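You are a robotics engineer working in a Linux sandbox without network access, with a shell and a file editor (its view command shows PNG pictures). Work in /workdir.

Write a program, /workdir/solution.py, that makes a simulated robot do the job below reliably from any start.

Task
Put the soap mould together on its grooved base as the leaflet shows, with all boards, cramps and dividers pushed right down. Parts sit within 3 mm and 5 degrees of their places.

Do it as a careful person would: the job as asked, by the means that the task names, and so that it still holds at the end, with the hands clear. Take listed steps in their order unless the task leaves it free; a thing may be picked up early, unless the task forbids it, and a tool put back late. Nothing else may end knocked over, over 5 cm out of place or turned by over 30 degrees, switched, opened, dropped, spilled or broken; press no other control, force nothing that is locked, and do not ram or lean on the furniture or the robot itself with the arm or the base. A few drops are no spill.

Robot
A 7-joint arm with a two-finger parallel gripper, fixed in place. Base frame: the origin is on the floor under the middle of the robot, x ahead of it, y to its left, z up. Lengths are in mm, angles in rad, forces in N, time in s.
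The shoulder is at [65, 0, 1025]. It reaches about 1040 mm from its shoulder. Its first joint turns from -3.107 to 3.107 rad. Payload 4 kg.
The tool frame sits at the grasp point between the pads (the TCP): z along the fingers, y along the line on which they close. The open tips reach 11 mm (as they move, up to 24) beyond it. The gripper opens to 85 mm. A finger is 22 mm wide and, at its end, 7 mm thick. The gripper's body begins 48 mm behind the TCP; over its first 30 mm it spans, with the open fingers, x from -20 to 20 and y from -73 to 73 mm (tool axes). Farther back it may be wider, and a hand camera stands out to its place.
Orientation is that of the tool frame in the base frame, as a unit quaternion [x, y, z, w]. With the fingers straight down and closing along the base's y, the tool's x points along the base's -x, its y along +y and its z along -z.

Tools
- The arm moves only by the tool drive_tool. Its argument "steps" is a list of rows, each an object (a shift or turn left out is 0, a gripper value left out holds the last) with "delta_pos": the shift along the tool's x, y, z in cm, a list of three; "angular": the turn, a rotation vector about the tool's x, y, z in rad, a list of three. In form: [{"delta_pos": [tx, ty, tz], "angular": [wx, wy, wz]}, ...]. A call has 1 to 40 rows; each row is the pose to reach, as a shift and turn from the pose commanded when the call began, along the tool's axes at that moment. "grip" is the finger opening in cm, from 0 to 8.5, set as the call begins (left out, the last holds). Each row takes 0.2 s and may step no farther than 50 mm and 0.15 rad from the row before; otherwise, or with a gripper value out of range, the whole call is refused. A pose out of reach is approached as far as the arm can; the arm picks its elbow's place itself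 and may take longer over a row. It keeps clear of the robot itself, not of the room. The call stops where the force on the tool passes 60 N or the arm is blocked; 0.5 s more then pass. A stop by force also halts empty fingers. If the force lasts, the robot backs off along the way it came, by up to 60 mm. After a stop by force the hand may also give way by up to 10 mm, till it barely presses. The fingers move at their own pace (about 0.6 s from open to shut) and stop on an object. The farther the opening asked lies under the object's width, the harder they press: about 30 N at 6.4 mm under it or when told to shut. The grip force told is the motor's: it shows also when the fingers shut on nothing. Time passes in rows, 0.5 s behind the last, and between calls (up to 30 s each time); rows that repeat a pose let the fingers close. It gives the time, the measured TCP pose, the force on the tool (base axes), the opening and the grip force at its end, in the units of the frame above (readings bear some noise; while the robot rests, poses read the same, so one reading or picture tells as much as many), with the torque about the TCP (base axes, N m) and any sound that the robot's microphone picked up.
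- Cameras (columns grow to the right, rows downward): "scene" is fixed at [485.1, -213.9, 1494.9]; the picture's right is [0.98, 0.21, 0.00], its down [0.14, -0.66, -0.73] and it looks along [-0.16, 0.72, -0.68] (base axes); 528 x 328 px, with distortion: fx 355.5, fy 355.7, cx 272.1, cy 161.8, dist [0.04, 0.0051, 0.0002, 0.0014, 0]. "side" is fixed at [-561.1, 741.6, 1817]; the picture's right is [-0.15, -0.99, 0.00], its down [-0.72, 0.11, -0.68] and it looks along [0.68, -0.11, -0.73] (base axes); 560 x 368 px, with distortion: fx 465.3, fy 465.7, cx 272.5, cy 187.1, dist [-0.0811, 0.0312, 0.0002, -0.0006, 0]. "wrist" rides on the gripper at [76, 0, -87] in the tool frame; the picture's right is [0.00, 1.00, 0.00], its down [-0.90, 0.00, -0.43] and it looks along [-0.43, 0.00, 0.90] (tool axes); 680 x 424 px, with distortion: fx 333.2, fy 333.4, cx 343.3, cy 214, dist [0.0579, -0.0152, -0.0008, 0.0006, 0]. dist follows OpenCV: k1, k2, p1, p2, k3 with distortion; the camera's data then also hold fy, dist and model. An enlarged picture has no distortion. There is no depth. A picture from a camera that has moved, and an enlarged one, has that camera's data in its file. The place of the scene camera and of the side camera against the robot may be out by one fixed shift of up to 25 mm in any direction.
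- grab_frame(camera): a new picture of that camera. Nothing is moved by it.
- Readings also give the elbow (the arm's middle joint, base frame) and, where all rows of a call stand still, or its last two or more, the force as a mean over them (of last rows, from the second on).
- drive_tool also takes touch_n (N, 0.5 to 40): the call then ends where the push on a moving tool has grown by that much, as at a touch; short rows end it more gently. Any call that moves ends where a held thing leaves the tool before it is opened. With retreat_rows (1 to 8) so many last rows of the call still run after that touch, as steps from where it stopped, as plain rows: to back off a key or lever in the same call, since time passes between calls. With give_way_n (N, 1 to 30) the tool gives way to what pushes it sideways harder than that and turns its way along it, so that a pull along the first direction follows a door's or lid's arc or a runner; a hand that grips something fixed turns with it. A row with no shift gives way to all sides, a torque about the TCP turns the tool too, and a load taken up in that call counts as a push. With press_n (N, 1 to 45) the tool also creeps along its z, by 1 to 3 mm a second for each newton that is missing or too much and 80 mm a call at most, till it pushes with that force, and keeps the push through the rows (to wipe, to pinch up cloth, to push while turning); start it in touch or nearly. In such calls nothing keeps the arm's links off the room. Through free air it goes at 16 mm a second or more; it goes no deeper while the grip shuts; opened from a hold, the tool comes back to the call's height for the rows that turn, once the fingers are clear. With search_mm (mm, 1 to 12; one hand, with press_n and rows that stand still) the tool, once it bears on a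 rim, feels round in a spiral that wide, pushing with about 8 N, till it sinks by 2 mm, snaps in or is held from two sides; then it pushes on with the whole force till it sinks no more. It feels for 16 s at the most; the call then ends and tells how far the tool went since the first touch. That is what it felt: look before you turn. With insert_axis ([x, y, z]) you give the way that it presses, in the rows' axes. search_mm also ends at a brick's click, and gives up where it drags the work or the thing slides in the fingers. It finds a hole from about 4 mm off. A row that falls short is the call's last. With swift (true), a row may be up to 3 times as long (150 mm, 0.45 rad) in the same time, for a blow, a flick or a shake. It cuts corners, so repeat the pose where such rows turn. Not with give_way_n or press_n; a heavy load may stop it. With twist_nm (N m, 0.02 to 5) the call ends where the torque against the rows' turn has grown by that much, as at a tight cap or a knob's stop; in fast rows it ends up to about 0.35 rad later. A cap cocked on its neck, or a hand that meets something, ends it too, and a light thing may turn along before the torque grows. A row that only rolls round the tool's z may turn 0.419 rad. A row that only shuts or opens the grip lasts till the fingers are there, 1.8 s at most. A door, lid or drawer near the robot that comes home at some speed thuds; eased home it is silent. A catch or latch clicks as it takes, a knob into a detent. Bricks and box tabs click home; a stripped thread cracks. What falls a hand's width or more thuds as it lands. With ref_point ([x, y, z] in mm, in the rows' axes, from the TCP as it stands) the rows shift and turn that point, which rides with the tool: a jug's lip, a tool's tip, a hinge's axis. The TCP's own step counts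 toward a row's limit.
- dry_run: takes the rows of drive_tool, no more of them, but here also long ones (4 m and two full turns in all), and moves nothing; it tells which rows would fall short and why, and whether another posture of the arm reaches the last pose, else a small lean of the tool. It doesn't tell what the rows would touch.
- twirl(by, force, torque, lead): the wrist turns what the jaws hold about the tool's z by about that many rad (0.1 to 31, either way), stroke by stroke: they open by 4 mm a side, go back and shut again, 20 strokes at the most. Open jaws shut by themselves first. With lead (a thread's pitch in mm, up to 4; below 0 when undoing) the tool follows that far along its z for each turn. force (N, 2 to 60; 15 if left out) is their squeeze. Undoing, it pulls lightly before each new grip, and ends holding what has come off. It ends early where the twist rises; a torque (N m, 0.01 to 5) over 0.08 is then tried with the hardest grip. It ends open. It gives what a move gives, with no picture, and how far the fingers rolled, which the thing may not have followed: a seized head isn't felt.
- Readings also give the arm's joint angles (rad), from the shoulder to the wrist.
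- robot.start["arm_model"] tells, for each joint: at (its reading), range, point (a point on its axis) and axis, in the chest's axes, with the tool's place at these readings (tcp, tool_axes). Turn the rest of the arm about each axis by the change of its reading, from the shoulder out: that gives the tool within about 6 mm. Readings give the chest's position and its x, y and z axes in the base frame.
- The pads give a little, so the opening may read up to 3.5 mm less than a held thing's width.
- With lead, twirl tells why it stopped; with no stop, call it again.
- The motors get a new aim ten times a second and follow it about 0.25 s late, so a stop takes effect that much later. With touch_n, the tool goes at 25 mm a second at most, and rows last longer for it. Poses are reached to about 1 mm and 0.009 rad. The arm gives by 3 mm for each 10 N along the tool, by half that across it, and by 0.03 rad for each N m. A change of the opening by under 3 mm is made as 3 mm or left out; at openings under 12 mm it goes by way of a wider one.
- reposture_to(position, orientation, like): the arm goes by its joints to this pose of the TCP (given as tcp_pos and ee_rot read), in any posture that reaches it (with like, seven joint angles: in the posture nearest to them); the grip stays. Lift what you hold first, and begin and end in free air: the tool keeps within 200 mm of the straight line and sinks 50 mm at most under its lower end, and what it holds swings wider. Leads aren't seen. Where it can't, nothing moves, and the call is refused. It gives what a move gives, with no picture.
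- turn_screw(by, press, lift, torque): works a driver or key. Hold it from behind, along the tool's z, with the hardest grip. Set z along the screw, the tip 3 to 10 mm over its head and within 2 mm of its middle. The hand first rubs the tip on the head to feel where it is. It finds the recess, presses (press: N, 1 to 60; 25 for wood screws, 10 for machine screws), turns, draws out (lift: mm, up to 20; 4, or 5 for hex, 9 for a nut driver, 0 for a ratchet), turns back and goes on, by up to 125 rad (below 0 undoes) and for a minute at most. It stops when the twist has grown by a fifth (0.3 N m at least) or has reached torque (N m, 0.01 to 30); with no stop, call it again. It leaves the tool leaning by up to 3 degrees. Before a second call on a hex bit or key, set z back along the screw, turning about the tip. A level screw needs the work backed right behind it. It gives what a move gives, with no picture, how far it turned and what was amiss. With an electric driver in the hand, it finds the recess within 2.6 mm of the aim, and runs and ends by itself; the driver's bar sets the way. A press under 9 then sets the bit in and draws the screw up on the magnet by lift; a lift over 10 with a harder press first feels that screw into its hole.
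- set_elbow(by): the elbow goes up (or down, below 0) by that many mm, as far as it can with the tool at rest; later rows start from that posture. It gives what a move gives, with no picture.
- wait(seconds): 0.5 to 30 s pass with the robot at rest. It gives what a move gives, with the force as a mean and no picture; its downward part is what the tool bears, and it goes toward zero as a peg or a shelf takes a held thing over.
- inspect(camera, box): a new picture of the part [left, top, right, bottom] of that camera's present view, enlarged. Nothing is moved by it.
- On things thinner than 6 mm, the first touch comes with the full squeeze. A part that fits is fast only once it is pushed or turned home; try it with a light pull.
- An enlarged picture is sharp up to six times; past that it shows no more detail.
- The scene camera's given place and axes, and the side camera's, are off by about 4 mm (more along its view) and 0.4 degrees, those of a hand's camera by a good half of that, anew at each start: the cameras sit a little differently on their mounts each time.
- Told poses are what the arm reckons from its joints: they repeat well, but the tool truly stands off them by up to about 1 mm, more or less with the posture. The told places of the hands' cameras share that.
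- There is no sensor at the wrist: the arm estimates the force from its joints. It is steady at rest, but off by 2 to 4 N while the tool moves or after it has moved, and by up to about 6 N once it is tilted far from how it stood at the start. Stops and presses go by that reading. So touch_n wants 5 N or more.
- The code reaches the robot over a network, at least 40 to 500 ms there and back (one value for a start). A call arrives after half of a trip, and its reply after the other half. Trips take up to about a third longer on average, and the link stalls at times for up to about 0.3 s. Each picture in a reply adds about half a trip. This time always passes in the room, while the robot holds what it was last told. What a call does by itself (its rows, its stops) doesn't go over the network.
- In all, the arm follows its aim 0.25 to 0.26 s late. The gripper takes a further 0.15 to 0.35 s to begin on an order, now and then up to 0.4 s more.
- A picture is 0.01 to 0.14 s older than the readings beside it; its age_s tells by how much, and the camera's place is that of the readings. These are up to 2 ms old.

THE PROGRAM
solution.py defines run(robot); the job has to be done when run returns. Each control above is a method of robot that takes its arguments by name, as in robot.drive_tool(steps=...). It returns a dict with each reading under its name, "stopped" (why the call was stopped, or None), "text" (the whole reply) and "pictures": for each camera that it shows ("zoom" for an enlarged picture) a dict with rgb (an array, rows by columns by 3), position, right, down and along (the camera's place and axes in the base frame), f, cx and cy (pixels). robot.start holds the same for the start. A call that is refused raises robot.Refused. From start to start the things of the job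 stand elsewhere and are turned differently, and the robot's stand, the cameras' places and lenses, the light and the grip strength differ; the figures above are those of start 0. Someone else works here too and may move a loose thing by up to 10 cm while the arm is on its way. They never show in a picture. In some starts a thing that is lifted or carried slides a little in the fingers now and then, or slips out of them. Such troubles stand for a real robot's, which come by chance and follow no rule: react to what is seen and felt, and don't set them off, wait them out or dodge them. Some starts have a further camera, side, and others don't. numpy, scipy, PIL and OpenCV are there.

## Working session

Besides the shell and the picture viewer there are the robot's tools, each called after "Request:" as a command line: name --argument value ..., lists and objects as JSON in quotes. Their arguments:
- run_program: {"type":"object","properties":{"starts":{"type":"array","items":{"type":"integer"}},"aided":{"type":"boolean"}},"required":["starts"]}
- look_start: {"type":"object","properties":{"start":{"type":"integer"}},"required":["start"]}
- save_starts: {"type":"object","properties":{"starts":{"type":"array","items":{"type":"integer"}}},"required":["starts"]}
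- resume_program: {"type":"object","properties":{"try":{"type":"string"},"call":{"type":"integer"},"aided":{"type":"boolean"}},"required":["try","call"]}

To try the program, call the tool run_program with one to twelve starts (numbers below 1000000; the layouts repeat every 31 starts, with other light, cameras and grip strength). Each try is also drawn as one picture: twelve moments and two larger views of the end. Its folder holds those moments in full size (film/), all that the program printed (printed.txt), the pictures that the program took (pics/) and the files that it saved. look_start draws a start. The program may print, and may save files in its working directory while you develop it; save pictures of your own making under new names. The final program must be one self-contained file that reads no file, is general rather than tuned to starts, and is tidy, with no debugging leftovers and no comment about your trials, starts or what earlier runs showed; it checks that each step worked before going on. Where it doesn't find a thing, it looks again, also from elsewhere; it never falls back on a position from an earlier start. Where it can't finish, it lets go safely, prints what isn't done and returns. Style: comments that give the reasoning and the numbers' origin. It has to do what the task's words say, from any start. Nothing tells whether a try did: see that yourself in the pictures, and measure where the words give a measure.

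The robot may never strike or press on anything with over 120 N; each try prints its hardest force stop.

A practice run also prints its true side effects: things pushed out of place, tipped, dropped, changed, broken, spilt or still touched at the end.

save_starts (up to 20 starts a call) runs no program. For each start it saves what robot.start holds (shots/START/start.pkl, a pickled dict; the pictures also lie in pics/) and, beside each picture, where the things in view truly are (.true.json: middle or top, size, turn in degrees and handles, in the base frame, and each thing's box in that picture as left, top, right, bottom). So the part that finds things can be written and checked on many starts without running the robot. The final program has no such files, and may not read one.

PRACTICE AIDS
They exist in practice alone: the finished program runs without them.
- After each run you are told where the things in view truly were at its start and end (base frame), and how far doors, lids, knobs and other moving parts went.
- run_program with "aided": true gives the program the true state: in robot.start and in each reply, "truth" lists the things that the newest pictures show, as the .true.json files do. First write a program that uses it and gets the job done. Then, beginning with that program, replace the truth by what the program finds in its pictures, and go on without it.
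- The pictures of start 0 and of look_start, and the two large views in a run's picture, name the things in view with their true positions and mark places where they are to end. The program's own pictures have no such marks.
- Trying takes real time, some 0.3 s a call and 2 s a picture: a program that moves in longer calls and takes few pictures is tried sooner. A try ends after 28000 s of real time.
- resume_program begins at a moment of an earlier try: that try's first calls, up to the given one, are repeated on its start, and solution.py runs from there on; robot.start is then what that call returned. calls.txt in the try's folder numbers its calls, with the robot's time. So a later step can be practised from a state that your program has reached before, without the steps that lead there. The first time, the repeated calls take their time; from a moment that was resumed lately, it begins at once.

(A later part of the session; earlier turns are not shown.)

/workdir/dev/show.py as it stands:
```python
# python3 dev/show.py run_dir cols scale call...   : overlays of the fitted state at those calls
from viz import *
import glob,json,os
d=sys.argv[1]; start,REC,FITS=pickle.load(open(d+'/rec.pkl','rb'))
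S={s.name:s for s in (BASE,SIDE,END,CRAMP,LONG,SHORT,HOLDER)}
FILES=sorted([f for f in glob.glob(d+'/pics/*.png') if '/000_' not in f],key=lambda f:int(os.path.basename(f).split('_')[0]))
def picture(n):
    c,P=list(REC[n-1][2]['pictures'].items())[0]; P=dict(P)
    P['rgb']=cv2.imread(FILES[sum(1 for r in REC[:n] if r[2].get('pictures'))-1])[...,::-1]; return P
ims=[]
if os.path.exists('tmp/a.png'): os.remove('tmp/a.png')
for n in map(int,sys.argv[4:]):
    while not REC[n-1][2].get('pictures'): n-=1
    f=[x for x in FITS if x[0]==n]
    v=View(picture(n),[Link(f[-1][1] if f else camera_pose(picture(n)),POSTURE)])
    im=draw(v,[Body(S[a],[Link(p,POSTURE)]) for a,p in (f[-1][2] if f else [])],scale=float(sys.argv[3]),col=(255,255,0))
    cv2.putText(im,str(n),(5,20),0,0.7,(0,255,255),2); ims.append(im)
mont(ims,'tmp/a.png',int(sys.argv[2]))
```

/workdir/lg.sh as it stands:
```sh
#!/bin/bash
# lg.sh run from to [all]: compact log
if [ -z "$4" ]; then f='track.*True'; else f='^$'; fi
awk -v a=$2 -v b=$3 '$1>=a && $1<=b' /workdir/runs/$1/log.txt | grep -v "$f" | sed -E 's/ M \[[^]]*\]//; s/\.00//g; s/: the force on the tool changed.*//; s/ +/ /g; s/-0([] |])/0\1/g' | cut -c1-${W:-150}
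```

```bash
cd /workdir && W=150 ./lg.sh 036_start6 256 457 | grep -E "EXAMINE|PICK|stopped in|DRAG" | cut -c1-140;  W=150 ./lg.sh 036_start15 354 915 | grep -E "EXAMINE|PICK|DRAG" | cut -c1-140; python3 dev/show.py runs/036_start6 3 0.6 281 318 319; cp tmp/a.png tmp/b.png;  python3 dev/show.py runs/036_start15 3 0.6 640 728 839; python3 -c "
import cv2,numpy as np
a,b=cv2.imread('tmp/a.png'),cv2.imread('tmp/b.png'); w=max(a.shape[1],b.shape[1])
cv2.imwrite('tmp/a.png',np.vstack([np.pad(x,((0,0),(0,w-x.shape[1]),(0,0))) for x in (b,a)]))"
```

```text
 282 505.8 EXAMINE long divider True [670.8 -9.1 799.1] up [-0.2 0.82 0.54] miss [-0.78405853 -0.92535443 -0.06579247]
 282 505.8 DRAG [670.8 -9.1 799.1] [-29.0 -7.8 0.0]
 285 521.5 drive [0 0 60|0 0 0]x30 {'touch_n': 6} F [0.1 -1.2 0.9] w 0.0 stopped in row 22
 312 575.8 EXAMINE long divider True [666.5 -5.1 795.9] up [ 0.2 -0.69 0.69] miss [-0.47135061 0.10517429 0.09250245]
 312 575.8 PICK long divider [674.1 -29.2 771.6] x 25.0 pitch 0 depth 12 roll 0
 320 595.3 drive [-6.37 4.02 28.38|-2 -13 1]x8 {'touch_n': 10.0} F [0.1 -0.5 3.4] w 16.4 stopped in row 3: the held thing left the tool; the
 345 644.2 EXAMINE long divider True [666.0 -4.6 795.7] up [ 0.18 -0.65 0.74] miss [-0.04624769 -0.41646963 0.31257955]
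 345 644.2 PICK long divider [673.4 -27.0 769.9] x 0.0 pitch 0 depth 12 roll 0
 353 663.4 drive [-3.90 1.59 29.31|8 -10 -6]x8 {'touch_n': 10.0} F [-1.7 -0.1 7.3] w 16.4 stopped in row 5
 379 714.7 EXAMINE long divider True [665.6 -4.2 795.4] up [-0.18 0.63 0.76] miss [-0.62794207 0.23268782 0.62702114]
 379 714.7 PICK long divider [672.9 -25.9 768.9] x -25.0 pitch -0.40 depth 12 roll 0
 387 731.6 drive [8.23 0.43 29.95|20 -12 -15]x8 {'touch_n': 10.0} F [1.1 1.3 2.8] w 14.7 stopped in row 3
 444 857.4 EXAMINE long divider True [665.1 -7.7 777.5] up [-0. 0.51 0.86] miss [-0.10388996 -0.3237124 0.49102018]
 444 857.4 PICK long divider [667.1 -25.4 747.4] x -100.0 pitch 0.40 depth 28 roll 0
 386 461.2 PICK short divider [723.2 185.8 743.2] x 0 pitch 0 depth 25 roll 0
 463 529.3 PICK short divider [764.5 170.5 743.3] x 0 pitch 0.15 depth 25 roll 0
 601 713.8 EXAMINE short divider False [543.3 641.2 769.7] up [-0. 0.51 -0.86] miss [-110.3484191 -157.20377643 22.31807792]
 640 782.7 EXAMINE short divider True [612.5 303.3 754.2] up [ 0.09 -0.93 0.36] miss [-0.4692954 0.71392667 -0.17131053]
 640 782.7 DRAG [612.5 303.3 754.2] [-15.0 -26.0 0.0]
 684 871.9 EXAMINE short divider True [612.3 303.4 754.2] up [-0.09 0.93 0.36] miss [-0.34079676 0.63888329 -0.16432439]
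 684 871.9 DRAG [612.3 303.4 754.2] [-15.0 -26.0 0.0]
 728 959.4 EXAMINE short divider True [611.3 300.4 753.8] up [-0.08 0.93 0.35] miss [-0.33606808 0.55418513 0.1717024 ]
 728 959.4 DRAG [611.3 300.4 753.8] [-15.0 -26.0 0.0]
 757 1013.5 EXAMINE short divider True [606.2 288.7 752.8] up [ 0.07 -0.94 0.34] miss [-0.24766848 0.31935231 0.17907729]
 757 1013.5 DRAG [606.2 288.7 752.8] [-15.0 -26.0 0.0]
 786 1067.2 EXAMINE short divider True [595.1 271.6 752.1] up [-0.06 0.94 0.34] miss [-0.07110522 0.43787693 -0.12531638]
 786 1067.2 DRAG [595.1 271.6 752.1] [-15.0 -26.0 0.0]
 829 1149.0 EXAMINE short divider True [580.7 244.7 750.4] up [ 0.04 -0.94 0.33] miss [-0.69944888 0.30475345 0.6083192 ]
 829 1149.0 PICK short divider [609.1 227.9 738.8] x -38.5 pitch 0.78 depth 3.7 roll 0
 866 1209.0 EXAMINE short divider True [573.4 253.8 752.3] up [0.01 0.9 0.44] miss [-0.44103522 0.21018018 -0.32012458]
 866 1209.0 PICK short divider [590.1 227.2 736.9] x -25.666666666666668 pitch 0 depth 3.7 roll 0
 902 1262.2 EXAMINE short divider True [577.1 251.3 750.5] up [-0. -0.92 0.4 ] miss [-0.12105507 0.67418514 0.48592712]
 902 1262.2 PICK short divider [591.2 222.5 736.4] x -38.5 pitch 0.40 depth 3.7 roll 0
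```

View /workdir/tmp/a.png

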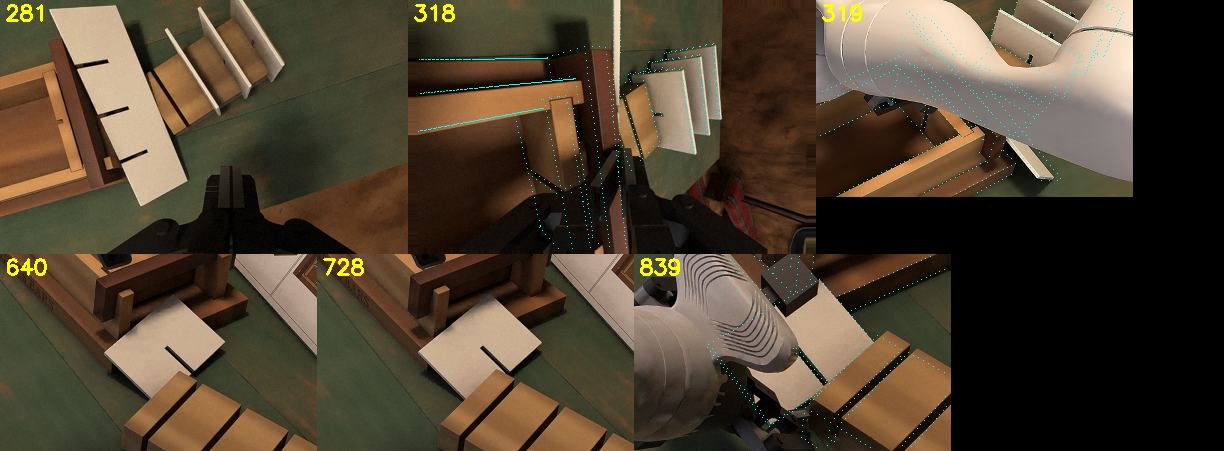

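```bash
cd /workdir && wc -l src/* && cat src/a_poses.py src/b_shapes.py
```

```text
   60 src/a_poses.py
  127 src/b_shapes.py
  338 src/c_fit.py
  196 src/d_find.py
  181 src/e_arm.py
  400 src/f_bench.py
  328 src/g_plan.py
  315 src/h_job.py
 1945 total
import contextlib
import copy
import functools
import itertools

import cv2
import numpy as np
from scipy import ndimage
from scipy.spatial import cKDTree
from scipy.spatial.transform import Rotation


# ---------------------------------------------------------------------------------------------
# Poses: 4 x 4 matrices, in mm and rad
# ---------------------------------------------------------------------------------------------

def pose(axes, place):
    out = np.eye(4)
    out[:3, :3], out[:3, 3] = axes, place
    return out


def shift(x=0.0, y=0.0, z=0.0):
    return pose(np.eye(3), (x, y, z))


def turn(x=0.0, y=0.0, z=0.0):
    return pose(cv2.Rodrigues(np.array([x, y, z], float))[0], 0.0)


def offset(six):
    """The pose for a shift and a rotation vector; `difference` is its inverse."""
    return shift(*six[:3]) @ turn(*six[3:])


def inverse(a):
    return pose(a[:3, :3].T, -a[:3, :3].T @ a[:3, 3])


def difference(a, b):
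    """Shift and rotation vector that lead from pose a to pose b, in a's axes."""
    step = inverse(a) @ b
    return np.r_[step[:3, 3], Rotation.from_matrix(step[:3, :3]).as_rotvec()]


def carry(a, points):
    return np.asarray(points) @ a[:3, :3].T + a[:3, 3]


def heading(a):
    return np.arctan2(a[1, 0], a[0, 0])


def wrap(angle):
    return (angle + np.pi) % (2 * np.pi) - np.pi


HALF_TURN = turn(z=np.pi)


# ---------------------------------------------------------------------------------------------
# The kit
# ---------------------------------------------------------------------------------------------

ALL = (-999.0, 999.0)


def around(middle, width):
    return middle - width / 2, middle + width / 2


class Shape:
    """A block with square cuts, each given by its ranges in x, y and z.

    The origin is the middle of the underside; x runs along the block, y across it and z up.
    A board that is grooved on one face has that face toward +y.
    """

    def __init__(self, name, size, cuts=(), one_sided=False):
        self.name, self.one_sided = name, one_sided
        self.core = self        # the block, from the top down, that fingers can hold
        self.length, self.width, self.height = size
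        limits = [around(0, self.length), around(0, self.width), (0, self.height)]
        planes = [np.unique(np.clip([limits[a]] + [cut[a] for cut in cuts], *limits[a]))
                  for a in range(3)]
        middles = [(p[1:] + p[:-1]) / 2 for p in planes]
        solid = np.ones([len(m) for m in middles], bool)
        for cut in cuts:
            solid[np.ix_(*[(m > low) & (m < high) for m, (low, high) in zip(middles, cut)])] = False
        self.corners = np.array(list(itertools.product(*limits)))
        self.middle = self.corners.mean(0)
        self.feet = np.outer((1, -1), (self.length / 2, 0, 0))
        self.edges = np.array(list(self._creases(planes, solid)))
        self.boxes = np.array(list(self._boxes(planes, solid)))
        self.outline = np.concatenate([np.linspace(a, b, 2 + int(np.linalg.norm(b - a) / 4))
                                       for a, b in self.edges])

    def landmarks(self):
        """A few points on the longer edges, with the edges' directions and the outer faces that
        they lie in, and a few points inside the shape."""
        points, along = [], []
        for first, last in self.edges[np.ptp(self.edges, axis=1).max(1) > 30]:
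            count = int(np.ceil(np.sqrt(np.linalg.norm(last - first) / 6)))
            points += list(np.linspace(first, last, 2 * count + 1)[1::2])
            along += [last - first] * count
        points = np.array(points)
        outward = np.isclose(points, self.corners[-1]) * 1.0 - np.isclose(points, self.corners[0])
        inside = self.middle + lattice(x=(0.42, 0.21), z=(0.3, 0.3))[:, :3] * (self.length, 0, self.height)
        return points, np.array(along), outward, inside[[clearance(self, np.eye(4), [p]) <= 0 for p in inside]]

    @staticmethod
    def _creases(planes, solid):
        """A line of the grid is an edge where one or three of the four cells round it are solid."""
        for a, b, c in ((0, 1, 2), (1, 2, 0), (2, 0, 1)):
            cells = np.pad(solid, 1).transpose(a, b, c)
            for j, k in itertools.product(range(len(planes[b])), range(len(planes[c]))):
                creased = cells[:, j:j + 2, k:k + 2].sum((1, 2)) % 2
                for run in np.flatnonzero(np.diff(creased)).reshape(-1, 2):
                    edge = np.empty((2, 3))
                    edge[:, a], edge[:, b], edge[:, c] = planes[a][run], planes[b][j], planes[c][k]
                    yield edge

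    @staticmethod
    def _boxes(planes, solid):
        """A few boxes, each as large as it can be, that fill the shape."""
        solid = np.pad(solid, 1)
        left = solid.copy()
        while left.any():
            box = np.argwhere(left)[0] + [[0], [1]]
            for step in np.eye(6, dtype=int).reshape(6, 2, 3) * [[-1], [1]]:
                while solid[tuple(map(slice, *box + step))].all():
                    box += step
            left[tuple(map(slice, *box))] = False
            yield [[planes[a][corner[a] - 1] for a in range(3)] for corner in box]


# The kit's sizes, as measured in enlarged pictures. Every joint has about 1 mm of play.
SIDE_Y = 62.0           # the base's grooves, from its middle line
GROOVE_FLOOR = 15.0     # their floor, over the base's underside
END_X = 122.5           # the sides' upright grooves, from their middle
CRAMP_X = 147.0         # the sides' notches
NOTCH_FLOOR = 54.0      # their floor, over the side's underside
CRAMP_LEG = 24.0        # how far a cramp's legs reach under its bar
CRAMP_SPAN = 139.0      # the room between them
SLOT_X = (-59.0, 0.0, 59.0)               # the long divider's slots
SLOT_DEPTH = 35.0
RACK_X = (-67.5, -22.5, 22.5, 67.5)       # the holder's slots
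RACK_FLOOR = 8.0

BASE = Shape("base", (360, 176, 22),
             [(around(0, 327.4), around(s * SIDE_Y, 15), (GROOVE_FLOOR, 99)) for s in (-1, 1)])
SIDE = Shape("long side", (326, 14, 62),
             [(around(s * END_X, 15), (2, 99), ALL) for s in (-1, 1)]
             + [(around(s * CRAMP_X, 17), ALL, (NOTCH_FLOOR, 99)) for s in (-1, 1)], one_sided=True)
END = Shape("short end", (119, 14, 55), [(around(0, 5), (0, 99), ALL)], one_sided=True)
CRAMP = Shape("cramp", (169, 16, 44), [(around(0, CRAMP_SPAN), ALL, (-9, CRAMP_LEG))])
LONG = Shape("long divider", (243, 4, 70), [(around(x, 5), ALL, (SLOT_DEPTH - 0.5, 99)) for x in SLOT_X])
SHORT = Shape("short divider", (109, 4, 70), [(around(0, 5), ALL, (-9, SLOT_DEPTH + 0.5))])
HOLDER = Shape("holder", (180, 90, 30), [(around(x, 5), ALL, (RACK_FLOOR, 99)) for x in RACK_X])
CRAMP.core = Shape("bar of a cramp", (CRAMP.length, CRAMP.width, CRAMP.height - CRAMP_LEG))
DIVIDERS = (LONG, SHORT)
TIGHT = (CRAMP, LONG, SHORT)    # these drag in their joints with 5 to 20 N, both in and out

LIMB = Shape("upper arm or forearm", (100, 100, 460))
PAD = Shape("finger pad", (22, 6.5, 37.5))
# The corners of its tip are rounded, so the edges across them aren't there.
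PAD.edges = PAD.edges[(PAD.edges[:, 0, 2] == 0) | (PAD.edges[:, 0, 1] == PAD.edges[:, 1, 1])]


class Hand:
    """The gripper at some opening, as boxes in the tool frame."""

    def __init__(self, opening):
        pad = opening / 2
        # The tips swing on an arc, from 11 mm beyond the TCP when open to 24 mm when shut.
        self.tip = 24 - 13 * (opening / 85) ** 3
        finger = np.array([[(-11, pad, self.tip - 40), (11, pad + 8, self.tip)],
                           [(-11, pad, self.tip - 50), (11, pad + 15, self.tip - 17)],
                           [(-14, pad, self.tip - 60), (14, pad + 26, self.tip - 38)],
                           [(-20, pad, -90), (20, min(pad + 38, 73), self.tip - 48)],
                           [(-20, pad, -90), (20, min(pad + 55, 73), self.tip - 66)]])
        other = np.sort(finger * [1, -1, 1], axis=1)
        body, camera = [(-40, -45, -310), (40, 45, -70)], [(35, -48, -173), (101, 48, -100)]
        self.boxes = np.array([*finger, *other, body, camera])
```

```bash
cd /workdir && cat src/h_job.py
```

```text
# ---------------------------------------------------------------------------------------------
# The job
# ---------------------------------------------------------------------------------------------

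HEADROOM = 40.0     # mm between what travels and what stands; a held part may sag by 25 of them
HOVER = 3.0         # mm; a part's foot over a gate while it is lined up
TOUCH = 10.0        # N; well over the error in the arm's force
PUSH = 25.0         # N; the most that one stroke may add
PRESS = 45.0        # N; the stiffest fits need that much
ATTEMPTS = 15       # fresh starts after trouble: more than one for each of the ten parts
RIGHT_DOWN = 1.8    # mm; the task allows 3, and heights are seen to about 1


class Fitting:
    """Brings the held part down into its seat, by sight and by touch.

    The joints have 1 mm of play, and their eased edges take a part from about 1.3 mm off. A
    corner that catches turns the part between the pads before the arm feels it, so the part
    passes each gate in a short stroke with a look behind it.
    """

    def __init__(self, bench, seat, grasp):
        self.bench, self.arm, self.part, self.seat = bench, bench.arm, bench.held, seat
        self.roll = grasp.roll_at(self.arm, seat.aim(bench.base, seat.gates[0] + 8))
        self.bias = np.eye(4)

    def see(self):
        views = self.bench.look_at(self.part)
        self.bench.see_held(views)
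        self.bench.see_mould(views)

    def aim(self, z):
        """The part's pose with its foot at height z. A cramp's legs would wedge in the notches,
        so they go over the sides 4 mm beside them."""
        aside = 4 * (self.seat.shape is CRAMP and z > self.seat.gates[1] + 8)
        return self.seat.aim(self.bench.base, z) @ self.bias @ shift(y=aside) @ turn(x=self.roll)

    def heights(self):
        return carry(inverse(self.bench.base.pose) @ self.part.pose, self.part.shape.feet)[:, 2]

    def line_up(self, z):
        """Each move ends up to a millimetre off at the corners, so it takes turns of moving and
        looking till one falls well. The drag of a joint bends the arm aside by a millimetre more,
        so a part that drags is lined up with the push kept on."""
        feet, trim, limit = self.part.shape.feet, np.zeros(6), np.array(spread(1.0, 0.006))
        bend = self.arm.aim @ inverse(self.arm.pose) if self.arm.lag > 1.5 else np.eye(4)
        for turns in range(10):
            miss = inverse(self.aim(z)) @ self.part.pose
            if (abs(carry(miss, feet) - feet) < np.multiply((0.35, 0.4, 1.2), 1 + 0.13 * turns)).all():
                return
            if turns:
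                trim = np.clip(trim + 0.6 * difference(miss, np.eye(4)) * (1, 1, 1, 0, 1, 1), -limit, limit)
            # Rocking the part a little about its foot makes the arm's steps fall differently.
            rock = turn(x=0.006 * np.sin(2.4 * turns))
            self.arm.straight(bend @ self.bench.tool_for(self.aim(z) @ offset(trim) @ rock), 12)
            if turns % 5 == 0:
                self.see()
            else:
                self.bench.look()

    def stroke(self, z):
        """Straight down, just as the part is lined up."""
        self.arm.straight(shift(z=z - self.heights().mean()) @ self.arm.aim, 4, PUSH)

    def sink(self, z):
        """Tells whether the part got down to height z. One that drags is held up by a share of
        each stroke, and so gets more of them, as long as it stays level."""
        for _ in range(4 if self.part.shape in DIVIDERS else 1):
            self.stroke(z)
            self.see()
            if self.heights().max() < z + 2.5 or np.ptp(self.heights()) > 3.5:
                break
        return self.heights().max() < z + 4

    def pass_gate(self, gate):
        z, through = gate + HOVER, max(gate - 8, self.seat.release)
        if gate < self.seat.gates[0]:
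            self.sink(z)
            z = self.heights().mean()
        for across in (0, 0.8, -0.8, 0, 0):
            self.line_up(z)
            self.bias = np.eye(4)
            if self.part.shape is CRAMP and gate < RIM:
                # There is no way back: out of the notches, a cramp would take the sides along.
                return self.stroke(self.seat.release)
            tool = self.bench.tool_for(self.aim(through))
            if clearance(Hand(self.arm.opening), tool, obstacles(self.bench.mould, tool[:3, 3])) < -1.5:
                raise Trouble(f"the {self.part.shape.name} has slid too deep between the fingers")
            if self.sink(through):
                return
            # Lifting frees a corner that has caught. The next try keeps a little farther from it.
            self.bias = shift(np.clip(np.diff(self.heights())[0] / 4, -0.7, 0.7), across)
            self.arm.straight(shift(z=self.arm.lag + 2) @ self.arm.aim, 4)
            z = gate + HOVER
        raise Trouble(f"the {self.part.shape.name} doesn't go down")

    def insert(self):
        self.see()
        for gate in self.seat.gates:
            if self.heights().max() > gate - 4:
                self.pass_gate(gate)
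        if self.seat.release < self.seat.gates[-1] - 8:
            self.stroke(self.seat.release - 2)


class Job:
    def __init__(self, robot):
        self.arm = Arm(robot)
        self.steps = leaflet()
        self.bench = Bench(self.arm, sum(self.steps, []))
        self.grasp = None       # on a part that has been found to be held and may have been lifted
        self.trouble = None     # the latest

    def travel(self, goal, opening=None):
        """Draws the hand up slowly out of where it is, and goes over all things to the goal."""
        arm, bench = self.arm, self.bench
        lead = arm.line(shift(z=30) @ arm.aim, 10.5)
        stops = [lead[-1], goal]
        if max(stop[2, 2] for stop in stops) > -np.cos(0.7):
            # From one steep lean to another the wrist might flip, so the hand is righted in between.
            stops[1:1] = [arm.from_polar(*arm.polar(stop)[:4]) for stop in stops]
        points = carry(inverse(bench.hand.value), bench.held.corners) if bench.held else [(0, 0, Hand(0).tip)]
        hang = max(tool[2, 3] - carry(tool, points)[:, 2].min() for tool in arm.route(lead[-1], stops))
        stops = [shift(z=max(bench.highest + HEADROOM + hang - stop[2, 3], 0)) @ stop for stop in stops]
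        if bench.held:
            arm.swing(*stops, goal, lead=lead)
        else:
            arm.swing(stops[0], lead=lead)
            arm.untwist()
            arm.swing(*stops[1:], goal, opening=opening)

    def pick(self, part, grasp):
        arm, bench = self.arm, self.bench

        def tool(off):
            return grasp.drawn_out(part.pose, off) @ grasp.at_pick(arm, part.pose)[0]

        bench.failed.append(tool(0))
        self.travel(shift(z=50) @ tool(grasp.depth + 22), grasp.at_pick(arm, part.pose)[1])
        bench.see_part(part)
        arm.swing(tool(grasp.depth + 8))
        bench.see_part(part)
        if arm.straight(tool(0), 4, TOUCH) and difference(arm.pose, tool(0))[2] > 2 + 0.3 * grasp.depth:
            raise Trouble(f"the fingers met something beside the {part.shape.name}")
        bench.see_part(part)
        arm.set_opening(0)
        bench.take(part, grasp)
        bench.see_held(bench.look_at(part))
        bench.failed.pop()
        self.grasp = grasp

    def let_go(self):
        """Opens the fingers on a part that rests on something, and tells where it does."""
        arm, bench = self.arm, self.bench
        arm.ease_off()
        bench.look()
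        part, bench.held, self.grasp = bench.held, None, None
        bench.loose.append(bench.lay(part, part.pose))
        arm.set_opening(arm.opening + 1 + 2 * GAP)
        return part

    def draw_back(self):
        self.arm.straight(self.arm.aim @ shift(z=-45), 8)

    def set_down(self, place, anyhow=False):
        """Lowers the held part into a pose till it touches, and lets go."""
        arm, bench, part = self.arm, self.bench, self.bench.held
        over = shift(z=bench.level + OVERHEAD - carry(place, part.shape.corners)[:, 2].min()) @ place
        self.travel(bench.tool_for(over))
        for _ in range(2):
            with contextlib.suppress(*[Trouble] * anyhow):
                bench.see_held(bench.look_at(part))
                arm.straight(bench.tool_for(over), 12)
        if not (arm.straight(shift(z=8 - OVERHEAD) @ arm.aim, 5, TOUCH) or arm.straight(shift(z=-40) @ arm.aim, 1.5, 6)):
            raise Trouble(f"the {part.shape.name} doesn't touch the bench")
        if arm.empty:
            raise Trouble(f"the {part.shape.name} is not in the fingers")
        self.let_go()
        self.draw_back()

    def put(self, seat):
        arm, bench = self.arm, self.bench
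        entered = seat.takes(bench.base, bench.held)
        fitting = Fitting(bench, seat, self.grasp)
        if not entered:
            self.travel(bench.tool_for(fitting.aim(seat.gates[0] + HEADROOM)))
        fitting.insert()
        part = self.let_go()
        if part.shape in TIGHT:
            self.press(seat, part)
        else:
            bench.settle(seat, part)
            arm.straight(shift(z=70) @ arm.aim, 12)

    def pointing(self, point, yaw):
        """The tool's pose with the tips of the shut fingers at a point."""
        tool = shift(*point) @ turn(z=yaw) @ DOWN @ shift(z=-Hand(0).tip)
        return self.arm.lean(tool, shift(*point) @ turn(z=self.arm.polar(tool)[0] + np.pi / 2))[1] @ tool

    def drag(self, part, way):
        """Sets the shut fingers on a lying part, over its middle so that it doesn't tip, and draws
        it along: their rubber holds it better than the bench does."""
        arm = self.arm
        middle = carry(part.pose, (0, 0, part.shape.height - part.shape.core.height / 2))
        tool = self.pointing(middle + (0, 0, 45), arm.polar(shift(*middle) @ DOWN)[0])
        self.travel(tool, 0)
        if arm.straight(shift(z=-60) @ arm.aim, 2, touch=6):
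            arm.drive(arm.line(shift(*way) @ arm.aim, 8), press_n=TOUCH, insert_axis=(-arm.aim[2, :3]).tolist())
        self.draw_back()

    def press(self, seat, part, toward=0.0):
        """Pushes a part right down with the tips of the shut fingers, set aslant on its top at
        some share of the way from its middle toward its end."""
        arm, over = self.arm, carry(part.pose, (toward * part.shape.length / 2, 0, part.shape.height + 12))
        self.bench.settle(seat, part)
        tool = self.pointing(over, heading(arm.pose) - 0.5 * np.sign(arm.joints[6]))
        if arm.pose[2, 3] < tool[2, 3]:
            arm.straight(shift(z=tool[2, 3] - arm.pose[2, 3]) @ arm.aim, 10)
        arm.swing(tool, opening=0)
        way = over[2] - part.pose[2, 3] - part.shape.height
        arm.straight(shift(z=-way - GIVE * PRESS) @ arm.aim, 5, touch=40)
        arm.straight(shift(z=30) @ tool, 15)

    def inspect(self, seats, look):
        """Sees that the parts in these seats are right down, and presses any that isn't."""
        bench = self.bench
        for _ in range(2 + len(seats)):
            views = look(*[seat.part for seat in seats])
            bench.see_mould(views)
            proud = {seat: bench.see_seated(views, seat) for seat in seats}
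            seat = max(seats, key=lambda seat: proud[seat].max())
            ends = proud[seat]
            if ends.max() < RIGHT_DOWN:
                return
            self.press(seat, seat.part, 0.7 * np.clip((ends[0] - ends[1]) / ends.max(), -1, 1))
        raise Trouble(f"the {seat.shape.name} doesn't stay down")

    def turn_up(self, part):
        """Brings a fallen part a step nearer to standing."""
        if plan := choose_turn(self.bench, part):
            self.pick(part, plan[0])
            self.set_down(plan[1])
        else:
            self.drag(part, choose_drag(self.bench, part))
            self.bench.survey()

    def advance(self, seats):
        """Does the next thing toward filling these seats. A fallen part comes first, since it may
        lie in the others' way, and of several the highest."""
        bench, shape = self.bench, seats[0].shape
        parts = [part for part in bench.loose if part.shape is shape]
        if fallen := bench.fallen.intersection(parts):
            parts = [max(fallen, key=lambda part: part.corners[:, 2].mean())]
        if not parts:
            raise Trouble(f"a {shape.name} is not to be found")
        part, seat = parts[0], bench.seat_under(parts[0])
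        if not part.upright:
            return self.turn_up(part)
        if seat and carry(inverse(bench.base.pose) @ part.pose, shape.feet)[:, 2].max() < seat.gates[-1] - 2:
            self.press(seat, part)
        else:
            seat, part, grasp, seat.place = choose(bench, [seat] if seat else seats, parts)
            self.pick(part, grasp)
            self.put(seat)
        self.inspect([seat], bench.look_at)

    def assemble(self):
        self.bench.survey()
        for step in self.steps:
            for moves in itertools.count():
                if not (seats := self.bench.open_seats(step[0].shape)):
                    break
                if moves == 5 * len(step):      # enough for every part to be set up first
                    raise Trouble(f"a {step[0].shape.name} can't be set up")
                self.advance(seats)
        self.inspect(self.bench.seats, self.bench.look_round)

    def free_hand(self):
        """Leaves a held part where it rests or sticks; one that hangs free is set down."""
        arm, bench = self.arm, self.bench
        if arm.empty:
            bench.held = self.grasp = None
        if bench.held:
            bench.look()
            if self.grasp and not bench.seat_under(bench.held):
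                self.grasp.tool = bench.tool_for(np.eye(4))
                _, place = choose_rest(bench, bench.held, [(0, self.grasp)], np.inf, on_end=False)
                return self.set_down(place, anyhow=True)
            self.let_go()
        self.draw_back()

    def withdraw(self):
        self.arm.swing(shift(z=100) @ self.arm.pose)

    def succeeds(self, *actions):
        try:
            for action in actions:
                action()
        except (Trouble, self.arm.robot.Refused) as trouble:
            self.trouble = trouble
            return False
        return True

    def work(self):
        """After any trouble the hand is freed, and the job is taken up from a fresh survey."""
        done = self.succeeds(self.assemble) or any(self.succeeds(self.free_hand, self.assemble) for _ in range(ATTEMPTS))
        if not done:
            any(self.succeeds(self.free_hand) for _ in range(3))
            left = [seat.shape.name for seat in self.bench.seats if not seat.part]
            print(f"The mould is not finished: {self.trouble}. Parts not in place: {', '.join(left) or 'none'}.")
        self.succeeds(self.withdraw)


def run(robot):
    Job(robot).work()
```

```bash
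cd /workdir && cat src/g_plan.py
```

```text
# ---------------------------------------------------------------------------------------------
# The plan: where each part goes, and how it is held on the way
# ---------------------------------------------------------------------------------------------

RIM = GROOVE_FLOOR + SIDE.height        # the top of the sides and ends, over the base's underside


class Seat:
    """A part's place on the base, and the way down to it.

    `gates` are the heights of the part's foot, from the top down, at which it enters a joint.
    The parts in the seats `bounds` hold it lengthwise, and those in `guides` crosswise. The fingers
    let go `early` by so many mm where they would otherwise meet another part.
    """

    def __init__(self, shape, place, gates, bounds=(), guides=(), early=0.0):
        self.shape, self.place, self.gates, self.floor = shape, place, gates, place[2, 3]
        self.release = self.floor + early
        self.bounds, self.guides = bounds, guides
        self.part = None

    def ways_round(self):
        return [self.place] if self.shape.one_sided else [self.place, self.place @ HALF_TURN]

    def takes(self, base, part):
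        """Whether a loose part stands on the way into this seat; if so, that way round is kept."""
        for place in self.ways_round():
            off = inverse(base.pose @ place) @ part.pose
            misses = abs(carry(off, self.shape.feet) - self.shape.feet)
            if part.upright and misses[:, :2].max() < 5 and misses[:, 2].min() < self.gates[0] - self.floor - 1:
                self.place = place
                return True
        return False

    def bearing_points(self, base, neighbours):
        """The points of this seat's middle line that lie in the neighbours, as drawn and as the
        neighbours really sit within their own play."""
        drawn, real = [], []
        for other in neighbours:
            point = carry(self.place, ((inverse(self.place) @ other.place)[0, 3], 0, 0))
            drawn.append(np.r_[point[:2], RIM])
            real.append(carry(inverse(base.pose) @ other.part.pose @ inverse(other.place), drawn[-1]))
        return carry(inverse(self.place), drawn), carry(inverse(self.place), real)

    def aim(self, base, z):
        """Where the part has to be, with its foot at height z, to pass midway between all."""
        along = across = yaw = 0.0
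        if self.bounds:
            drawn, real = self.bearing_points(base, self.bounds)
            along = (real - drawn)[:, 0].mean()
        if self.guides:
            drawn, real = self.bearing_points(base, self.guides)
            across = real[:, 1].mean()
            if len(self.guides) == 2:
                yaw = (real[1, 1] - real[0, 1]) / (real[1, 0] - real[0, 0])
        return base.pose @ self.place @ shift(along, across, z - self.floor) @ turn(z=yaw)


def leaflet():
    """The leaflet's steps in their order, each a list of seats."""
    def both_ways(place):
        return place, HALF_TURN @ place

    def crosswise(x, z):
        return shift(x, 0, z) @ turn(z=np.pi / 2)

    floor, notch = BASE.height, GROOVE_FLOOR + NOTCH_FLOOR
    sides = [Seat(SIDE, place, [floor]) for place in both_ways(shift(0, -SIDE_Y, GROOVE_FLOOR))]
    ends = [Seat(END, place, [RIM], sides, sides) for place in both_ways(crosswise(END_X, floor))]
    cramps = [Seat(CRAMP, place, [RIM, RIM - CRAMP_LEG], sides, sides, early=3.5)
              for place in both_ways(crosswise(CRAMP_X, notch - CRAMP_LEG))]
    long = [Seat(LONG, shift(z=floor), [RIM], ends, ends)]
    shorts = [Seat(SHORT, crosswise(x, floor), [floor + LONG.height, RIM, floor + SLOT_DEPTH],
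                   sides + 2 * long, long, early=27) for x in SLOT_X]
    return [sides, ends, cramps, long, shorts]


# How far the finger tips reach under a part's top. Only their last 17 mm are slim, and a cramp
# is let go with its top just 16 mm over the end board, which leaves no room for a finger beside it.
DEPTHS = {SIDE: (30, 17), END: (28, 17), CRAMP: (15,), LONG: (28,), SHORT: (25,)}
PITCHES = (0, 0.15, -0.15, 0.3, -0.3, 0.45, -0.45, 0.65)     # of the hand, in the part's plane
GAP = 5.5           # between a part and each open finger
OFF_MIDDLE = 60     # held farther from its middle, a board turns between the pads by its weight


class Grasp:
    """A way to hold a shape; `tool` is the tool's pose in the shape's frame.

    The hand comes over the face toward which `face` turns the shape's z, and shuts along where it
    turns the y. The camera is over the end at `sign` times x, and the fingers stand `x` from the
    middle toward that end. A `skew` turns the hand about the tip of one finger, the other deeper.
    """

    def __init__(self, shape, sign, x, pitch, depth, face=np.eye(4), skew=0.0):
        self.shape, self.x, self.pitch, self.depth = shape, x, pitch, depth
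        core = shape.core
        _, self.width, height = np.ptp(carry(inverse(face), core.corners), axis=0)
        self.by_edges = self.width > shape.width + 1
        floor = shift(z=shape.height - core.height / 2) @ face @ shift(z=height / 2 - depth)
        edge = shift(y=np.sign(skew) * self.width / 2)
        self.width *= np.cos(skew)
        floor = floor @ edge @ turn(x=skew) @ shift(y=-np.sign(skew) * self.width / 2) @ turn(z=np.pi * (sign < 0))
        tips = floor @ shift(x, 0, PAD.length / 2 * abs(np.sin(pitch))) @ DOWN @ turn(y=pitch)
        self.tool = tips @ shift(z=-Hand(self.width).tip)
        self.pivot = pose(floor[:3, :3], carry(tips, (0, 0, -depth / 2)))
        # The hand's way out, for each mm that it draws off the face.
        self.out = face[:3, 2] if face[2, 2] > 0.9 else -tips[:3, 2] / np.cos(pitch)
        self.cost = 12 * abs(pitch) + 60 * abs(skew) + abs(x) / (2 if shape in TIGHT else 6) - depth / 2

    def drawn_out(self, place, by):
        return shift(*place[:3, :3] @ self.out * by)

    def at_pick(self, arm, place):
        """The tool's pose, opening and lean at a part that stands there. Beyond its upright reach
        the hand leans across the part, which then tips toward it as the fingers shut."""
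        tool, hinge, over = place @ self.tool, place @ self.pivot, self.drawn_out(place, self.depth + 10)
        roll = arm.lean(over @ tool, over @ hinge)[0]
        opening = self.width + 2 * GAP + 45 * abs(roll)
        return hinge @ turn(x=roll) @ inverse(hinge) @ tool, opening, roll

    def roll_at(self, arm, place):
        """How far the held part has to lean for the arm to bring its foot there."""
        return arm.lean(place @ self.tool, place)[0]


def grasps(shape, mount):
    """The ways to hold a shape by its top. To tell where it is lengthwise, the camera has to see an
    end, slot or groove of it; over the fingers, the picture spans slopes of -0.63 to 0.09."""
    edges = shape.edges
    marks = edges[(edges[:, 0, 2] == shape.height) & (edges[:, 0, 1] != edges[:, 1, 1]), 0]
    places = [x for x in range(-OFF_MIDDLE, OFF_MIDDLE + 1, 5) if abs(x) < shape.length / 2 - 19]
    for way in itertools.product((1, -1), places, PITCHES, DEPTHS[shape]):
        grasp = Grasp(shape, *way)
        _, down, ahead = carry(inverse(grasp.tool @ mount), marks).T
        if ((down > -0.52 * ahead) & (down < 0)).any():
            yield grasp


def obstacles(bodies, near):
    """The points of the bodies that a hand at this point might touch."""
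    points = np.concatenate([carry(body.pose, body.shape.outline) for body in bodies])
    return points[np.linalg.norm(points - near, axis=1) < 330]


def repetition(bench, tool):
    """A cost for trying a grasp again much as it has failed before."""
    return sum(150 * np.exp(-np.square(difference(tool, failed) / spread(25, 0.3)).sum()) for failed in bench.failed)


def awkwardness(arm, tool, opening, points):
    """A cost that grows as the hand comes within 6 mm of a point and as its last joint nears its stop."""
    room = clearance(Hand(opening), tool, points[points[:, 2] > tool[2, 3] - 45])
    return max(6 - room, 0) ** 2 + 10 * max(abs(arm.polar(tool)[3]) - 2.7, 0)


def choose(bench, seats, parts):
    """The seat to fill next, with the part, grasp and way round for it. Parts are shared out
    among all the open seats, so that the last one isn't left with a part that doesn't suit it."""
    arm, shape = bench.arm, seats[0].shape
    ways = list(grasps(shape, bench.mount.value))

    def pick_costs(part):
        place = part.pose
        points = obstacles(bench.but(part), carry(place, shape.middle))
        for grasp in ways:
            tool, opening, roll = grasp.at_pick(arm, place)
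            yield grasp.cost + 60 * abs(roll) + awkwardness(arm, tool, opening, points) + repetition(bench, tool) / 8

    def put_costs(seat, place):
        points = obstacles(bench.but(*parts), carry(place, shape.middle))
        over, low = (place @ shift(z=z - seat.floor) for z in (seat.gates[0] + 8, seat.release + 2))
        for grasp in ways:
            yield (400 * abs(grasp.roll_at(arm, over))
                   + awkwardness(arm, low @ grasp.tool, shape.width + 2 * GAP, points))

    picks, best = {part: list(pick_costs(part)) for part in parts}, {}
    for seat in seats:
        puts = np.array([list(put_costs(seat, bench.base.pose @ place)) for place in seat.ways_round()])
        for part in parts:
            costs = puts + picks[part]
            i, j = np.unravel_index(costs.argmin(), costs.shape)
            best[seat, part] = costs[i, j], picks[part][j], seat, part, ways[j], seat.ways_round()[i]
    shares = [[best[pair] for pair in zip(order, parts)] for order in itertools.permutations(seats)]
    share = min(shares, key=lambda moves: sum(move[0] for move in moves))
    return min(share, key=lambda move: move[1])[2:]


# ---------------------------------------------------------------------------------------------
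# Setting a fallen part up again
#
# The hand can lean by 45 degrees each way, so one grasp turns a part by a quarter. One that lies
# flat is taken by its edges and stood on its end. Then it can be taken by its faces and set upright.
# ---------------------------------------------------------------------------------------------

QUARTERS = np.arange(4) * np.pi / 2
HOPELESS = 400          # a cost; a plain turn comes to about 100, a move that is out of reach to over 400
OVERHEAD = 130.0        # mm; from so high over the bench, clear of all that stands on it, a part is set down


def all_grasps(shape):
    faces = [turn(y=angle) for angle in QUARTERS] + [turn(x=angle) for angle in QUARTERS[1::2]]
    for face in faces:
        length, width, height = np.ptp(carry(inverse(face), shape.core.corners), axis=0)
        by_edges = width > shape.width + 1
        places = np.linspace(-1, 1, 2 * int(np.sqrt(length) / 3.3) + 1) * np.clip(length / 2 - 16, 0, 100)
        depths = (max(height - 3, 3.7),) if by_edges else (min(height - 3, 28), 12)
        skews = (0, 0.3, -0.3) if by_edges else (0,)
        for *way, skew in itertools.product((1, -1), places, (0, 0.4, -0.4, 0.78, -0.78), depths, skews):
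            yield Grasp(shape, *way, face, skew)


def strain(bench, tool, opening):
    """A cost that grows as the hand meets the bench, and as the arm nears its limits there or on
    the way up: its reach, the stops of its wrist, and the straight wrist, at which that flips over."""
    arm = bench.arm
    lowest = tool[2, 3] + (Hand(opening).boxes * tool[2, :3]).min(1).sum(1).min()
    total = 8 * max(bench.level - lowest, 0) ** 2 + 50 * np.arccos(-tool[2, 2].clip(-1, 1)) ** 8
    for at in (tool, shift(z=OVERHEAD) @ tool):
        span = np.linalg.norm(carry(at, (0, 0, -WRIST)) - arm.shoulder)
        *_, twist, bend, spin = arm.posture(at)
        yaw = arm.polar(at)[3]
        excess = [(span + 25 - REACH) / 80, bend - 1.8, abs(yaw) - 2.8]
        excess += [abs(twist) - 1.6, abs(spin) - 2.7, abs(spin - yaw) - 2] if bend > 0.6 else [0.1, abs(yaw) - 2]
        total += 2000 * (np.maximum(excess, 0) ** 2).sum()
    return total


def rests(bench, part, by_edges):
    """Poses to set a part down in, each with a cost for lack of room and for the work that is left."""
    arm, shape = bench.arm, part.shape
    room_at, bench_at = bench.ground.room(bench.but(part)), bench.ground.room([])
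    spots = np.array([arm.from_polar(bench.bearing + bearing, distance, bench.level)[:3, 3]
                      for bearing in np.arange(-1.1, 1.1, 0.03) for distance in range(480, 660, 15)])

    def on_bench(lie):
        """The best spot. Should the part topple there, it had better not go over the bench's edge."""
        points = carry(lie, shape.landmarks[0] - shape.middle)
        toppled = np.outer((0.7, -0.7), lie[:3, 1]) * np.ptp(points[:, 2])
        costs = (1500 / (room_at(spots[:, None] + points).min(1).clip(0, 90) + 2)
                 + 50 * (bench_at(spots[:, None] + toppled).min(1) < 5))
        spot = np.argmin(costs + 0.01 * np.linalg.norm(spots - bench.base.pose[:3, 3], axis=1))
        return costs[spot], shift(*spots[spot]) @ shift(z=-points[:, 2].min()) @ lie @ shift(*-shape.middle)

    def left_on_end(place):
        """It has then to be taken by its faces, from over its top edge; if it stands on its end
        already, nothing is gained."""
        grasp = Grasp(shape, np.sign(place[2, 0]), 0, -0.78, 20)
        return (60 + 250 * (abs(part.pose[2, 0]) > 0.95)
                + min(strain(bench, place @ grasp.tool @ turn(z=angle), 20) for angle in (0, np.pi)))

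    for yaw in bench.bearing + np.arange(12) * np.pi / 6:
        yield on_bench(turn(z=yaw))
        for angle in QUARTERS[1::2]:
            cost, place = on_bench(turn(z=yaw) @ turn(x=angle))
            yield cost + 300, place
            if not (by_edges and shape in DIVIDERS):
                cost, place = on_bench(turn(z=yaw) @ turn(y=angle))
                yield cost + left_on_end(place), place
    if by_edges and shape in DIVIDERS:
        # A divider won't stand on its end alone, but the gap between an end board and its cramp holds it.
        gap = (END_X + END.width / 2 + CRAMP_X - CRAMP.width / 2) / 2
        for x, yaw, angle in itertools.product((gap, -gap), QUARTERS[1::2], QUARTERS[1::2]):
            place = (bench.base.pose @ shift(x, 0, BASE.height + shape.length / 2) @ turn(z=yaw) @ turn(y=angle)
                     @ shift(*-shape.middle))
            yield 20 + left_on_end(place), place


def hardship(bench, part, grasp, place):
    """The cost of holding a part in some place: the arm's strain, and the lack of room for the hand."""
    opening = grasp.width + 2 * GAP
    tools = [grasp.drawn_out(place, by) @ place @ grasp.tool for by in (0, grasp.depth + 20)]
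    total = strain(bench, tools[0], opening) + repetition(bench, tools[0])
    if total < HOPELESS:
        hand, others = Hand(opening), bench.but(part)
        points = obstacles(others, tools[0][:3, 3])
        room = min(clearance(hand, tool, points) for tool in tools)
        tips = carry(tools[0], [(x, y * (opening / 2 + 4), hand.tip) for x in (-11, 11) for y in (-1, 1)])
        sunk = min(clearance(body.shape, body.pose, tips) for body in others)
        total += 3 * max(4 - room, 0) ** 2 + 8 * min(sunk, 0) ** 2
    return total


def choose_rest(bench, part, picks, limit=HOPELESS, on_end=True):
    """The best of some grasps, each given with its cost so far, and a pose to set the part down in."""
    places = {by_edges: [rest for rest in rests(bench, part, by_edges) if on_end or abs(rest[1][2, 0]) < 0.5]
              for by_edges in {grasp.by_edges for _, grasp in picks}}
    least, best = limit, None
    for first, grasp in sorted(picks, key=lambda pick: pick[0]):
        lever = grasp.pivot[:3, 3] - part.shape.middle
        for left, place in places[grasp.by_edges]:
            steady = abs(lever[0]) < OFF_MIDDLE + 10 or place[2, :3] @ lever > OFF_MIDDLE     # balanced, or hanging
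            if steady and first + left < least and (place @ grasp.tool)[2, 2] < -0.3:
                total = first + left + hardship(bench, part, grasp, place)
                if total < least:
                    least, best = total, (grasp, place)
    return best


def choose_turn(bench, part):
    """A grasp on a fallen part, and a pose nearer to upright to set it down in."""
    ways = [grasp for grasp in all_grasps(part.shape) if (part.pose @ grasp.tool)[2, 2] < -0.3
            and clearance(Hand(grasp.width + 2 * GAP), grasp.tool, part.shape.outline) > 3]
    return choose_rest(bench, part, [(grasp.cost + hardship(bench, part, grasp, part.pose), grasp) for grasp in ways])


def choose_drag(bench, part):
    """A straight way along the bench, past all other things, to where a part can be taken: in
    the open and about 600 mm from the shoulder, the hand can lean most freely."""
    others, place = bench.but(part), part.pose
    room_at, points = bench.ground.room(others), carry(place, part.shape.outline[::3])

    def free(way):
        return min(clearance(body.shape, body.pose, points + way) for body in others) > -2.5

    def cost(way):
        off = np.linalg.norm((points.mean(0) + way - bench.arm.shoulder)[:2]) - 600
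        return off ** 2 / 300 + np.linalg.norm(way) / 20 - min(room_at(points + way).min(), 40)

    rays = [at_level(np.arange(10, 330, 10) * np.exp(1j * angle), 0) for angle in np.arange(24) * np.pi / 12]
    rays = [list(itertools.takewhile(free, ray))[2:] for ray in rays]
    ways = sorted((min(ray, key=cost) for ray in rays if ray), key=cost)[:8]
    if not ways:
        raise Trouble(f"the {part.shape.name} lies where it can't be taken")
    way = next((way for way in ways if choose_turn(bench, bench.lay(part, shift(*way) @ place))), ways[0])
    bench.lay(part, place)
    return way
```

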